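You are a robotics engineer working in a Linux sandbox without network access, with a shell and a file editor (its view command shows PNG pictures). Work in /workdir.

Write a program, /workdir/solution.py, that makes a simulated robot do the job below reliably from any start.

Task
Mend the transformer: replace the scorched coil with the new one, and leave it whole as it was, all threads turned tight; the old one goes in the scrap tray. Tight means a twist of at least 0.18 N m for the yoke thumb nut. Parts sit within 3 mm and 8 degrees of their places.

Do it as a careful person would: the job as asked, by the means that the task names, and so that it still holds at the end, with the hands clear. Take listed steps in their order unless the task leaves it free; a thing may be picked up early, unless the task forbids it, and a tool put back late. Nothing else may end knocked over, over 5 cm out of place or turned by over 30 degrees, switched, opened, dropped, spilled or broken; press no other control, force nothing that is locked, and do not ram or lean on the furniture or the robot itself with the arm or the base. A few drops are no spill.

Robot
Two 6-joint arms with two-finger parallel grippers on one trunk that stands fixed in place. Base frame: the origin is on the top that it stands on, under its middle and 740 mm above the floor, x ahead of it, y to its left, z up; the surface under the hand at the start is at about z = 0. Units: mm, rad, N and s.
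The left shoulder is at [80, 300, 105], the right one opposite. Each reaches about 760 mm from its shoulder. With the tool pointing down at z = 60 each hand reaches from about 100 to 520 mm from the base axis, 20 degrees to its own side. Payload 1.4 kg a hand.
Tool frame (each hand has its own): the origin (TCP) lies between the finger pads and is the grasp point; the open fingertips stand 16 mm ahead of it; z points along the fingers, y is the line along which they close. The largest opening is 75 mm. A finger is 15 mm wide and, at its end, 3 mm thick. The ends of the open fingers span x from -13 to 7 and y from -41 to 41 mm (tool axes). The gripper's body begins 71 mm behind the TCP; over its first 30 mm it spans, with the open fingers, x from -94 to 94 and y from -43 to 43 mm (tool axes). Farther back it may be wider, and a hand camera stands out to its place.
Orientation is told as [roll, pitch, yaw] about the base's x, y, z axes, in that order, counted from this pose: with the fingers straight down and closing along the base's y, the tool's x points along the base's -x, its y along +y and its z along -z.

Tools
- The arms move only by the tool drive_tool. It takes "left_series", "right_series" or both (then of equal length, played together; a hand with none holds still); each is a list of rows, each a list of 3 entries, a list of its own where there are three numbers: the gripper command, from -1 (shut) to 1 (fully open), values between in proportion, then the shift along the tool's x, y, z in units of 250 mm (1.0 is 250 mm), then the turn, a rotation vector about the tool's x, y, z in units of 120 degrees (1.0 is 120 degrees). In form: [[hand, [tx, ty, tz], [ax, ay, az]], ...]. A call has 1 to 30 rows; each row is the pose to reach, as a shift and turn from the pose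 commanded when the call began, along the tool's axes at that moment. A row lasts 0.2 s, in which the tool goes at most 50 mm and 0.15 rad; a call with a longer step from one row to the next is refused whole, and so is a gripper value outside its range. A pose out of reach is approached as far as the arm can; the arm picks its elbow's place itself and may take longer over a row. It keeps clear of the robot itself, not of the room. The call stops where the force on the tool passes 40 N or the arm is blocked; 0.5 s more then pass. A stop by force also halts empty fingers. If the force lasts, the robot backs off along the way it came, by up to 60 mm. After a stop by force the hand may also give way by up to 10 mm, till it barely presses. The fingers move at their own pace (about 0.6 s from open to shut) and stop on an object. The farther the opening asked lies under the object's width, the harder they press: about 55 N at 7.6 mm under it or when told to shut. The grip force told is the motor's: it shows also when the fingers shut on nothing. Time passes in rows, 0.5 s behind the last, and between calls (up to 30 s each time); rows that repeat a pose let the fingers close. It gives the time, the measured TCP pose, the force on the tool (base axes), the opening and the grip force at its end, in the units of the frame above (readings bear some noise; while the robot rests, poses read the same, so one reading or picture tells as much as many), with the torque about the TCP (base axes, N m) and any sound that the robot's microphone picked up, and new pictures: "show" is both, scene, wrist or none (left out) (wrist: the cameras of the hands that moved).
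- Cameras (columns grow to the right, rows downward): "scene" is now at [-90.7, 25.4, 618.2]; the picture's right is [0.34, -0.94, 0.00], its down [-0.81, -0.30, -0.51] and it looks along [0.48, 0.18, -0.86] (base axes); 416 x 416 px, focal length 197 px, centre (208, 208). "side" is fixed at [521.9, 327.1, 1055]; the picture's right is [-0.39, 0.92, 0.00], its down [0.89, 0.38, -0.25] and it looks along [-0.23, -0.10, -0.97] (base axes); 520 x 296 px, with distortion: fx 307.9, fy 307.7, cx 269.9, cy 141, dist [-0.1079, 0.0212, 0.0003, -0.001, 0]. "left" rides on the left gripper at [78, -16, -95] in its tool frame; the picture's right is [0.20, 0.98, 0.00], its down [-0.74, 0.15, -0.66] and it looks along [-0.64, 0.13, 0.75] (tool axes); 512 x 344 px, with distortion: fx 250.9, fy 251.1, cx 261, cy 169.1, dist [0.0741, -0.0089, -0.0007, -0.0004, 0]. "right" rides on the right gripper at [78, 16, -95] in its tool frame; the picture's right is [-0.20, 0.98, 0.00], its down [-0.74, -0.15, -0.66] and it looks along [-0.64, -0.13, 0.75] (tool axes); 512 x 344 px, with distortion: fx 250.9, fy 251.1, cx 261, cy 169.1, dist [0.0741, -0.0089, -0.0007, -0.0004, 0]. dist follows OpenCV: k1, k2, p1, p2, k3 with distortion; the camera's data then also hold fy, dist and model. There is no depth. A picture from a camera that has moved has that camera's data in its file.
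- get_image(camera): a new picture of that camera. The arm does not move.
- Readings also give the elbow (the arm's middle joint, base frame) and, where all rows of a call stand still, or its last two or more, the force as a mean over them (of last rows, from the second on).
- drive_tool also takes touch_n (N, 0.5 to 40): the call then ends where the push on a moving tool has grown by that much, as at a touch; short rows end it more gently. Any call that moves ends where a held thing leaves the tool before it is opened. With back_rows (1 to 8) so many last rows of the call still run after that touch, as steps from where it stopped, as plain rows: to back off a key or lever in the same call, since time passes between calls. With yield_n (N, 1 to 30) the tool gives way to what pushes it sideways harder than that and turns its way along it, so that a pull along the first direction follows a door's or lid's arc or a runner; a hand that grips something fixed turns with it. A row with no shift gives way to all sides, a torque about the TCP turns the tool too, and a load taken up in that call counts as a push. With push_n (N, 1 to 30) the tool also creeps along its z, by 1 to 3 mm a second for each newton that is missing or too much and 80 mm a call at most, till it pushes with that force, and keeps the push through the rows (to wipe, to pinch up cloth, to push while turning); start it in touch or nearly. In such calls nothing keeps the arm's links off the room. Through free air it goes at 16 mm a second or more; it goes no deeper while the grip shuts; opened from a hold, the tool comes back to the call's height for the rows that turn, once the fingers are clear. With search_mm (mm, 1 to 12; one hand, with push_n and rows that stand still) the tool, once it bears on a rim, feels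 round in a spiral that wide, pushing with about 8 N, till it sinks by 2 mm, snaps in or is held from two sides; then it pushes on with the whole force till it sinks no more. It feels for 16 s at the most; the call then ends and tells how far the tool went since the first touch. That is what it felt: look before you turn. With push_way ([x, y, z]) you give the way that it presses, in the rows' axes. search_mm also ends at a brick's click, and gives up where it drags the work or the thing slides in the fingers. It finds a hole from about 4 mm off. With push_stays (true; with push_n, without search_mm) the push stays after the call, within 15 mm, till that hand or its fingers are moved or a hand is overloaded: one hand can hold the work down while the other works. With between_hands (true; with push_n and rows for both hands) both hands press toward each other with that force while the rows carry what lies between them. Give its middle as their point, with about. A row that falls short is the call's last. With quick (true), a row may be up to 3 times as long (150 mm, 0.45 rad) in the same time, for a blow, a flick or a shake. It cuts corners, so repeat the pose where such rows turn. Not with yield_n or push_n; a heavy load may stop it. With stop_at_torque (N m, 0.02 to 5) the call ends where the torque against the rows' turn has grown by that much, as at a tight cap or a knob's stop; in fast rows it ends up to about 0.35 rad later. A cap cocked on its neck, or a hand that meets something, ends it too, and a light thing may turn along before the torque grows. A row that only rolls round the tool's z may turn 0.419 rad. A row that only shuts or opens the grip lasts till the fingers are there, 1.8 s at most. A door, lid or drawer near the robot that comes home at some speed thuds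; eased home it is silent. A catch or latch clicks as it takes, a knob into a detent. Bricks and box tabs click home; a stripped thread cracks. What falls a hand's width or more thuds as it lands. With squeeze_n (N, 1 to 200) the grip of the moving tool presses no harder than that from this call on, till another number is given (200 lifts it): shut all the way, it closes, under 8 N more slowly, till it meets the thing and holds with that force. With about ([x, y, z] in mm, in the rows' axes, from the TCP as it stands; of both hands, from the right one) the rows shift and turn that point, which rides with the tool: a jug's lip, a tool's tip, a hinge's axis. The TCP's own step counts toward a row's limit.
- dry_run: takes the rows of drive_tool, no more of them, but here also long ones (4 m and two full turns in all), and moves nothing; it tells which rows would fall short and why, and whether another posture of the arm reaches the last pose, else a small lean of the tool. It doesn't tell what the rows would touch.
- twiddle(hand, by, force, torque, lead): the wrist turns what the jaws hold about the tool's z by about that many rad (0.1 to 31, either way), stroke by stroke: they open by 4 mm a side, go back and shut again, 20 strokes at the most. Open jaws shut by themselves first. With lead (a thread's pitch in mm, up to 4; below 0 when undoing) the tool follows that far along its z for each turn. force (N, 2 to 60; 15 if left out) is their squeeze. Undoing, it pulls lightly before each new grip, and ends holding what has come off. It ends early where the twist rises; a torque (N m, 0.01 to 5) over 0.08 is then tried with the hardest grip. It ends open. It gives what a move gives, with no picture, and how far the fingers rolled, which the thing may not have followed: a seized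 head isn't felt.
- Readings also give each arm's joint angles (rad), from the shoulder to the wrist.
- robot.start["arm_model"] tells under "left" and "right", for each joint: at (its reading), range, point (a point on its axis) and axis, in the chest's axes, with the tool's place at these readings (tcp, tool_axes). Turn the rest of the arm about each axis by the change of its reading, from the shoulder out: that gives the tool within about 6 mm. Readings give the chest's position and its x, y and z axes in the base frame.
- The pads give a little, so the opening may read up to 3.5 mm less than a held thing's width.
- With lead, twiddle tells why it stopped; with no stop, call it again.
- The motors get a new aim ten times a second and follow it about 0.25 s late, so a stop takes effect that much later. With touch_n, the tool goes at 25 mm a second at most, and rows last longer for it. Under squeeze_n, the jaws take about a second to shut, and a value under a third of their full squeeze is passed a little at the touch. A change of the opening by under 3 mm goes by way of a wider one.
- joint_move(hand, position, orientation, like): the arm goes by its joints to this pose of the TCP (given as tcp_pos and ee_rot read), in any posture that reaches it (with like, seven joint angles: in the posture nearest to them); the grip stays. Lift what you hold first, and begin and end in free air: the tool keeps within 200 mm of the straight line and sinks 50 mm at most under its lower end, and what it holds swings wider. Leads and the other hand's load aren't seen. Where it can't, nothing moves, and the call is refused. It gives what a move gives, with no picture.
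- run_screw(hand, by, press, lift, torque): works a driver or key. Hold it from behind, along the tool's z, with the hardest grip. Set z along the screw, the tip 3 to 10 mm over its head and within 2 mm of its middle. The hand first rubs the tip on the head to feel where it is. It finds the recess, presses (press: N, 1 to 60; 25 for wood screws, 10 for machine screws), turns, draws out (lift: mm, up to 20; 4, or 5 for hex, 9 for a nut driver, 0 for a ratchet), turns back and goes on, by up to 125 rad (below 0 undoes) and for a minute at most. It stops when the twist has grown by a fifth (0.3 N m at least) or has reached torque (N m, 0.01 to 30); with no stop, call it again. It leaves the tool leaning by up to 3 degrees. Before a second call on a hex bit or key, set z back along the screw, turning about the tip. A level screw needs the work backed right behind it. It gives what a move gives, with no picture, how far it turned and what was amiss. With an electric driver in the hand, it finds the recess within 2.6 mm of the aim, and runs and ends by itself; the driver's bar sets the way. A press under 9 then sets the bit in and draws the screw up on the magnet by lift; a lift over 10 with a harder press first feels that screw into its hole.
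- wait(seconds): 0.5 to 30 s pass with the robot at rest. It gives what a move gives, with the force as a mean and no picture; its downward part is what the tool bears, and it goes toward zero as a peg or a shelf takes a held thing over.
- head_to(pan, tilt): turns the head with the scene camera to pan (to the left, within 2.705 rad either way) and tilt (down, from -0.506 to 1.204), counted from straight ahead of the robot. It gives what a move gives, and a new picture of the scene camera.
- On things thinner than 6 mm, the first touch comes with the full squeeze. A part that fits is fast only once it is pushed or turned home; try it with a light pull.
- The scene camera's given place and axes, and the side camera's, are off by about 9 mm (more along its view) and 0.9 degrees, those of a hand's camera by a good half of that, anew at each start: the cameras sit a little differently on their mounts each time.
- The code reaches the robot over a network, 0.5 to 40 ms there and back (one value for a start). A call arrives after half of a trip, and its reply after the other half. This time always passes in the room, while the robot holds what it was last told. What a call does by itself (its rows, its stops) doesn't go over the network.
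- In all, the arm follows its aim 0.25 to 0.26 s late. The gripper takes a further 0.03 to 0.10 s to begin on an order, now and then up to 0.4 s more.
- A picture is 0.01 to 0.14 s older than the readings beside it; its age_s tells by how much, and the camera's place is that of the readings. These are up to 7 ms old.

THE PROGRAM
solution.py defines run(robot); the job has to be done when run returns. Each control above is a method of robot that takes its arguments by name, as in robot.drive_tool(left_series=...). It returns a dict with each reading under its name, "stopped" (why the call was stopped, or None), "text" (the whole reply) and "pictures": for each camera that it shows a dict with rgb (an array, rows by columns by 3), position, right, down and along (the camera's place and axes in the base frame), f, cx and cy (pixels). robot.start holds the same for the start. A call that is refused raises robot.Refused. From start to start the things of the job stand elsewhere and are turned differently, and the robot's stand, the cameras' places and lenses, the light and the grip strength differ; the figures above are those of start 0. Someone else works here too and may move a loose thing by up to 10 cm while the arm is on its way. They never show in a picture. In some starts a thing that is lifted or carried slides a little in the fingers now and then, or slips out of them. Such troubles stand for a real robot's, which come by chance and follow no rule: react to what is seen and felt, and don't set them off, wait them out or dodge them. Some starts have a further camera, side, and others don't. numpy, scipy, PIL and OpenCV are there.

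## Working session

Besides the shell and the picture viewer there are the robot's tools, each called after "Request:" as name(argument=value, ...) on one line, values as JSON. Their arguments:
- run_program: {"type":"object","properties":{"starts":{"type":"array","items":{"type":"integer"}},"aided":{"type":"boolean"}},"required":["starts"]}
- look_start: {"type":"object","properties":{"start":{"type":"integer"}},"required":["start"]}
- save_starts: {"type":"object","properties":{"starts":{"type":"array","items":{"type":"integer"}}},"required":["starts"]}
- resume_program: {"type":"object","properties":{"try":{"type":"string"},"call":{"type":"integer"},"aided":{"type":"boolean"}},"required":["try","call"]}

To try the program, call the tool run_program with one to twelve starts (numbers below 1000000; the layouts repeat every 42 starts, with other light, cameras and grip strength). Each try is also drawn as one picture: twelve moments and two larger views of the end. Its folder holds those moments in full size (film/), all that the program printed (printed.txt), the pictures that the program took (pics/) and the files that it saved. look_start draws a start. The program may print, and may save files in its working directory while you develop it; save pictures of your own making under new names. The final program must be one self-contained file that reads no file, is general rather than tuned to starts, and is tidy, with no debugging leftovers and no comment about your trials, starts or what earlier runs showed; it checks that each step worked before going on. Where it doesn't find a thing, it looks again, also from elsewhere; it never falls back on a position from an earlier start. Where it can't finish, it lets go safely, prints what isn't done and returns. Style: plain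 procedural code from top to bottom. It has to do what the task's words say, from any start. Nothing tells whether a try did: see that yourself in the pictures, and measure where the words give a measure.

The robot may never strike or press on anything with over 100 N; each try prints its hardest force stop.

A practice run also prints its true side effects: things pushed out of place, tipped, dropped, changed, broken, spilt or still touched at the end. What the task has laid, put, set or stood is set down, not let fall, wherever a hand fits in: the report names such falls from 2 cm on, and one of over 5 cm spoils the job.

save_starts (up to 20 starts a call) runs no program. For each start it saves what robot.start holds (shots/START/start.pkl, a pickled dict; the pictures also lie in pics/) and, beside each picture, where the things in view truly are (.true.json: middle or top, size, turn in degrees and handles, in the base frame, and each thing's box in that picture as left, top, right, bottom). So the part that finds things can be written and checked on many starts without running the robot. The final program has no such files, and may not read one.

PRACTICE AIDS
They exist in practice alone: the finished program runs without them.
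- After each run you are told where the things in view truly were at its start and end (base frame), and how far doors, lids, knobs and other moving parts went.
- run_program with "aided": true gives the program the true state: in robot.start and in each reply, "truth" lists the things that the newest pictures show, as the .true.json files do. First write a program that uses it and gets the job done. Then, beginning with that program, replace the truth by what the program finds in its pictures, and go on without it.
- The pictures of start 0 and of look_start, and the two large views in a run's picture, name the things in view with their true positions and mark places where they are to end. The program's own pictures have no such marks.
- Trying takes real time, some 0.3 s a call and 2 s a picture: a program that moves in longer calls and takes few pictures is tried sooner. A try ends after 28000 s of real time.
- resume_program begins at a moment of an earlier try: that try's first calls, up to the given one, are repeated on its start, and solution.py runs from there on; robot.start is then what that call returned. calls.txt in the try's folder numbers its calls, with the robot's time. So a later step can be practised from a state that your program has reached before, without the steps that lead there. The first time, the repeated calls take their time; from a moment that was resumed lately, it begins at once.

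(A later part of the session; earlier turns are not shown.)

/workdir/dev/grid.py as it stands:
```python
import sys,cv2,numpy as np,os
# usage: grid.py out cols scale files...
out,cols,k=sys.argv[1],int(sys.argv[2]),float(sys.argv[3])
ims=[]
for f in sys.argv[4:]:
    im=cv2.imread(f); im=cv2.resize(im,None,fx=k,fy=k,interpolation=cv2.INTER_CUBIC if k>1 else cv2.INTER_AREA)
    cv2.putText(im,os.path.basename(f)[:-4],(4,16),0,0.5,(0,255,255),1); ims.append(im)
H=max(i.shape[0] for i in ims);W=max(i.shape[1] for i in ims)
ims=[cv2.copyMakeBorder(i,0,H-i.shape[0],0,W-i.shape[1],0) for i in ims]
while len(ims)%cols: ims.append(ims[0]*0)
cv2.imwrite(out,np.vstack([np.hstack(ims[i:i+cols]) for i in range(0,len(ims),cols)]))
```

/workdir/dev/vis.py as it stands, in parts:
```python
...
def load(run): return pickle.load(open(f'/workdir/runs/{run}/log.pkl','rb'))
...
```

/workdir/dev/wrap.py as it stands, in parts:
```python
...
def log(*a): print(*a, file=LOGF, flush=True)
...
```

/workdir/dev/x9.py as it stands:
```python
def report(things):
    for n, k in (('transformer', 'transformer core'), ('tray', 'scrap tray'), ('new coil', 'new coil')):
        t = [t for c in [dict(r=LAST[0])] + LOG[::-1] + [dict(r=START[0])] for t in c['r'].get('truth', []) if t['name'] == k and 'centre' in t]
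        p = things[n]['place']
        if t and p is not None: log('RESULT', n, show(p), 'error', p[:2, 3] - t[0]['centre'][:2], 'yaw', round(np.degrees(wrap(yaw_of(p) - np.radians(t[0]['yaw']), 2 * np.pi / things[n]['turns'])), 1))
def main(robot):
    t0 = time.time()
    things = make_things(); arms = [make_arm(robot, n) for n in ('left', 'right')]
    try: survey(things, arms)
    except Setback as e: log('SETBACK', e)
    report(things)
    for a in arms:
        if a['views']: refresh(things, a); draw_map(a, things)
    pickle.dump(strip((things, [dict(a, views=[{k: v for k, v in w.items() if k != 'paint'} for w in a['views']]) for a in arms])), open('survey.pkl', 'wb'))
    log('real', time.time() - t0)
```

```bash
cd /workdir; for d in $(ls -d runs/* | tail -4); do echo $d; grep -v "^#\|   spot" $d/log.txt | cut -c1-250; grep -h "stopped\|leant" $d/log.txt | cut -c1-300; done
```

```text
runs/018_start11
fingers [(np.float32(1.0), '[-2.4 3.9 3.7 | -0.0 -0.1 -0.0]'), (np.float32(0.97), '[-2.4 4.0 3.6 | -0.0 -0.1 -0.0]'), (np.float32(0.98), '[-2.4 4.0 3.6 | -0.0 -0.1 -0.0]'), (np.float32(0.9), '[-2.4 3.9 3.8 | -0.1 -0.1 0.0]'), (np.float32(0.82), '[-2.
pick out transformer left [0.0, 0.0, np.float64(0.02), np.float64(0.43), np.float64(0.03)] (382.7 -241.6 10.7 | yaw 150.4 lean 1.0)
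fingers [(np.float32(0.99), '[3.2 -1.0 -3.2 | 0.1 0.1 0.1]'), (np.float32(0.95), '[3.1 -1.1 -3.0 | 0.0 0.1 0.1]'), (np.float32(0.96), '[3.1 -1.0 -3.2 | 0.1 0.1 0.1]'), (np.float32(0.95), '[3.1 -1.0 -3.1 | 0.1 0.1 0.1]'), (np.float32(0.85), '[3.1 -1.1
pick out transformer right [0.0, np.float64(0.78), np.float64(0.59), np.float64(0.6), np.float64(0.04)] (381.8 -213.3 -14.4 | yaw -24.8 lean 3.1)
  watch transformer 0.89 0.71 (394.4 -217.0 5.1 | yaw -24.4 lean 0.3) [  0.17 -14.2  -11.5  -22.06   3.16  -6.77]
  watch transformer 0.93 0.7 (397.6 -216.5 2.5 | yaw -25.5 lean 0.6) [  1.22   1.33 -15.81 -30.78   6.45  13.29]
  watch transformer 0.89 0.84 (400.0 -215.8 0.1 | yaw -25.4 lean 0.1) [  1.47   5.46 -17.08 -36.11  10.62  16.35]
pick out tray right [0.0, np.float64(0.05), 0.0, np.float64(0.8), np.float64(0.81), np.float64(0.04), np.float64(0.08), np.float64(0.12)] (212.1 -32.2 -1.5 | yaw 116.0 lean 0.8)
pick out new coil right [np.float64(0.74), np.float64(0.74), np.float64(0.09), np.float64(0.09), 0.0, np.float64(0.81), np.float64(0.07), np.float64(0.25)] (586.5 -431.6 -1.0 | yaw 20.1 lean 0.4)
RESULT transformer (400.0 -216.3 0.0 | yaw -25.5 lean 0.1) error [11.95 -0.31] yaw -0.5
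RESULT tray (212.1 -32.2 -1.5 | yaw 116.0 lean 0.0) error [18.06  4.85] yaw -1.0
RESULT new coil (586.5 -431.6 -1.0 | yaw 20.1 lean 0.0) error [ 9.55 -3.64] yaw 0.1
real 92.69936060905457
runs/018_start14
fingers [(np.float32(1.0), '[-0.6 -3.9 -0.2 | 0.1 -0.1 -0.2]'), (np.float32(0.97), '[-0.6 -4.0 -0.2 | 0.1 -0.1 -0.2]'), (np.float32(0.93), '[-0.6 -4.0 -0.1 | 0.1 -0.1 -0.2]'), (np.float32(0.96), '[-0.7 -3.8 -0.3 | 0.1 -0.0 -0.2]'), (np.float32(0.91),
pick out transformer left [np.float64(0.02), np.float64(0.44), np.float64(0.52), np.float64(0.14), np.float64(0.08)] (435.0 128.2 -6.6 | yaw -134.3 lean 1.5)
  watch transformer 0.9 0.65 (433.5 119.6 2.4 | yaw -134.5 lean 0.6) [ -0.28  -4.33  -5.31  -3.65 -11.     6.69]
  watch transformer 0.96 0.8 (433.6 119.5 0.8 | yaw -136.1 lean 0.7) [ -1.25   3.16  -7.55  -4.2  -15.24 -15.51]
  watch transformer 0.88 0.68 (432.7 120.0 0.6 | yaw -135.7 lean 0.5) [ -1.54   1.53  -6.25  -3.15 -21.85 -15.02]
pick out tray left [0.0, np.float64(0.83), np.float64(0.68), np.float64(0.71), np.float64(0.63), np.float64(0.05), np.float64(0.55), np.float64(0.03)] (262.0 183.1 -4.2 | yaw 20.0 lean 0.6)
pick out new coil left [0.0, np.float64(0.03), 0.0, np.float64(0.64), np.float64(0.03), np.float64(0.03), np.float64(0.11), np.float64(0.08)] (263.3 -96.7 -0.8 | yaw 7.8 lean 0.5)
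RESULT transformer (432.2 120.4 0.8 | yaw -135.4 lean 0.4) error [ 2.2 -0.6] yaw 0.6
RESULT tray (262.0 183.1 -4.2 | yaw 20.0 lean 0.0) error [ 1.95 -1.91] yaw 0.0
RESULT new coil (263.3 -96.7 -0.8 | yaw 7.8 lean 0.0) error [ 4.3  -3.69] yaw -1.2
real 59.348196506500244
runs/018_start21
fingers [(np.float32(0.94), '[4.2 4.9 -8.0 | -0.0 0.1 0.0]'), (np.float32(0.98), '[4.1 5.0 -8.1 | -0.0 0.0 0.0]'), (np.float32(0.92), '[4.1 4.9 -7.9 | -0.1 0.1 0.0]'), (np.float32(0.93), '[4.0 5.0 -8.1 | -0.0 0.1 -0.0]'), (np.float32(0.89), '[4.0 4.8
pick out transformer left [0.0, np.float64(0.05), np.float64(0.65), np.float64(0.59), np.float64(0.19)] (248.5 158.7 -4.0 | yaw -90.8 lean 4.3)
  watch transformer 0.9 0.73 (270.8 169.1 2.6 | yaw -91.6 lean 0.8) [  0.92 -13.61  -5.68 -30.97  39.46 -20.9 ]
  watch transformer 0.93 0.79 (274.5 166.7 0.2 | yaw -89.6 lean 0.2) [  2.82   3.2  -12.62 -41.13  47.86  16.97]
  watch transformer 0.92 0.76 (275.4 168.1 -0.9 | yaw -89.6 lean 0.8) [  1.72   2.15 -11.33 -42.02  47.91  12.12]
pick out tray left [np.float64(0.79), np.float64(0.88), np.float64(0.85), 0.0, 0.0, np.float64(0.79), 0.0, 0.0] (392.2 363.7 -3.6 | yaw 40.3 lean 0.6)
pick out new coil left [0.0, 0.0, np.float64(0.09), 0.0, 0.0, np.float64(0.08), np.float64(0.05), 0.0] (244.2 142.5 3.5 | yaw 89.2 lean 1.4)
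fingers [(np.float32(0.94), '[-2.8 0.5 1.5 | -0.0 -0.2 -0.4]'), (np.float32(0.97), '[-2.8 0.3 1.7 | -0.1 -0.2 -0.3]'), (np.float32(0.92), '[-2.8 1.0 1.1 | 0.0 -0.1 -0.3]'), (np.float32(0.97), '[-2.7 0.5 1.6 | -0.0 -0.2 -0.4]'), (np.float32(0.92), '[-
pick out new coil right [0.0, 0.0, 0.0, 0.0, np.float64(0.41)] (-6.3 -72.8 11.1 | yaw 76.3 lean 1.0)
RESULT transformer (276.3 168.9 -0.4 | yaw -89.8 lean 0.5) error [13.32  8.88] yaw 1.2
RESULT tray (392.2 363.7 -3.6 | yaw 40.3 lean 0.0) error [15.21 12.75] yaw 0.3
RESULT new coil (-6.3 -72.8 11.1 | yaw 76.3 lean 0.0) error [-23.33  40.19] yaw 2.3
real 88.40047240257263
runs/018_start3
fingers [(np.float32(0.98), '[4.6 3.3 7.4 | -0.1 0.1 -0.3]'), (np.float32(0.97), '[4.6 3.3 7.2 | -0.2 0.1 -0.4]'), (np.float32(0.92), '[4.6 3.2 7.4 | -0.2 0.1 -0.3]'), (np.float32(0.85), '[4.6 3.4 7.1 | -0.1 0.1 -0.2]'), (np.float32(0.83), '[4.6 3.2 
pick out transformer left [0.0, np.float64(0.03), np.float64(0.56), np.float64(0.6), np.float64(0.64)] (234.6 128.0 5.1 | yaw -125.5 lean 0.7)
  watch transformer 0.93 0.78 (229.0 136.6 -2.3 | yaw -125.1 lean 0.5) [-0.03  4.71 10.2  -3.35 -7.73  2.23]
  watch transformer 0.93 0.81 (226.0 134.9 0.1 | yaw -123.9 lean 0.7) [  0.33   4.78   3.09   2.75 -17.41  29.33]
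  watch transformer 0.94 0.85 (223.8 132.3 -0.9 | yaw -124.0 lean 1.0) [  0.34   1.62   4.57   1.6  -20.04  25.24]
pick out tray left [np.float64(0.86), np.float64(0.89), np.float64(0.8), np.float64(0.68), np.float64(0.05), np.float64(0.83), np.float64(0.85), np.float64(0.84)] (466.5 216.9 -10.6 | yaw 41.0 lean 1.1)
pick out new coil left [0.0, 0.0, np.float64(0.04), 0.0, np.float64(0.69), np.float64(0.69), np.float64(0.67), np.float64(0.73)] (205.2 -61.1 -1.2 | yaw 39.8 lean 0.6)
RESULT transformer (225.5 132.6 -0.8 | yaw -123.7 lean 0.7) error [-0.54 -1.37] yaw 0.3
RESULT tray (466.5 216.9 -10.6 | yaw 41.0 lean 0.0) error [8.49 1.89] yaw -1.0
RESULT new coil (205.2 -61.1 -1.2 | yaw 39.8 lean 0.0) error [ 0.2 -2.1] yaw -0.2
real 60.34394979476929
```

```bash
cd /workdir
ls runs/018_start21 runs/018_start11 | tr '\n' ' '; python3 - <<'E'
import pickle
for s in (21,):
    L=pickle.load(open(f'/workdir/runs/018_start{s}/log.pkl','rb'))
    print(s,[(c['n'],c['r']['right_tcp_pos'],t['centre'][:2],t['yaw']) for c in L for t in c['r'].get('truth',[]) if t['name']=='leaflet' and c['n']>15])
E
python3 dev/grid.py dev/m.png 2 0.85 runs/018_start21/o_*spot_new.jpg runs/018_start11/o_011_spot*.jpg runs/018_start21/map_left*.png
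```

```text
runs/018_start11: calls.txt film film.png log.pkl log.txt map_left_029.png map_right_029.png o_011_spot_tran.jpg o_023_spot_tran.jpg o_025_watch.jpg o_027_watch.jpg o_029_spot_new.jpg o_029_spot_tray.jpg o_029_watch.jpg pics printed.txt solution.py survey.pkl  runs/018_start21: calls.txt film film.png log.pkl log.txt map_left_028.png map_right_028.png o_011_spot_tran.jpg o_013_watch.jpg o_015_watch.jpg o_017_spot_new.jpg o_017_spot_tray.jpg o_017_watch.jpg o_028_spot_new.jpg pics printed.txt solution.py survey.pkl 21 [(16, [299.1, -241.2, 120.4], [426.0, -32.0], -138.0), (17, [299.1, -241.2, 120.4], [426.0, -32.0], -138.0), (18, [192.4, -268.3, 163.4], [418.0, -29.0], -140.0), (19, [193.3, -259.0, 165.0], [418.0, -29.0], -140.0), (20, [193.3, -259.0, 165.0], [418.0, -29.0], -140.0), (21, [195.6, -257.1, 165.3], [418.0, -29.0], -140.0), (22, [195.7, -257.1, 165.3], [418.0, -29.0], -140.0), (23, [195.8, -257.1, 164.8], [418.0, -29.0], -140.0), (24, [195.9, -257.1, 164.8], [418.0, -29.0], -140.0), (25, [145.2, -189.8, 166.0], [418.0, -29.0], -140.0), (26, [145.2, -189.8, 166.0], [418.0, -29.0], -140.0), (27, [99.4, -163.3, 164.1], [418.0, -29.0], -140.0), (28, [99.4, -163.3, 164.1], [418.0, -29.0], -140.0)]
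```

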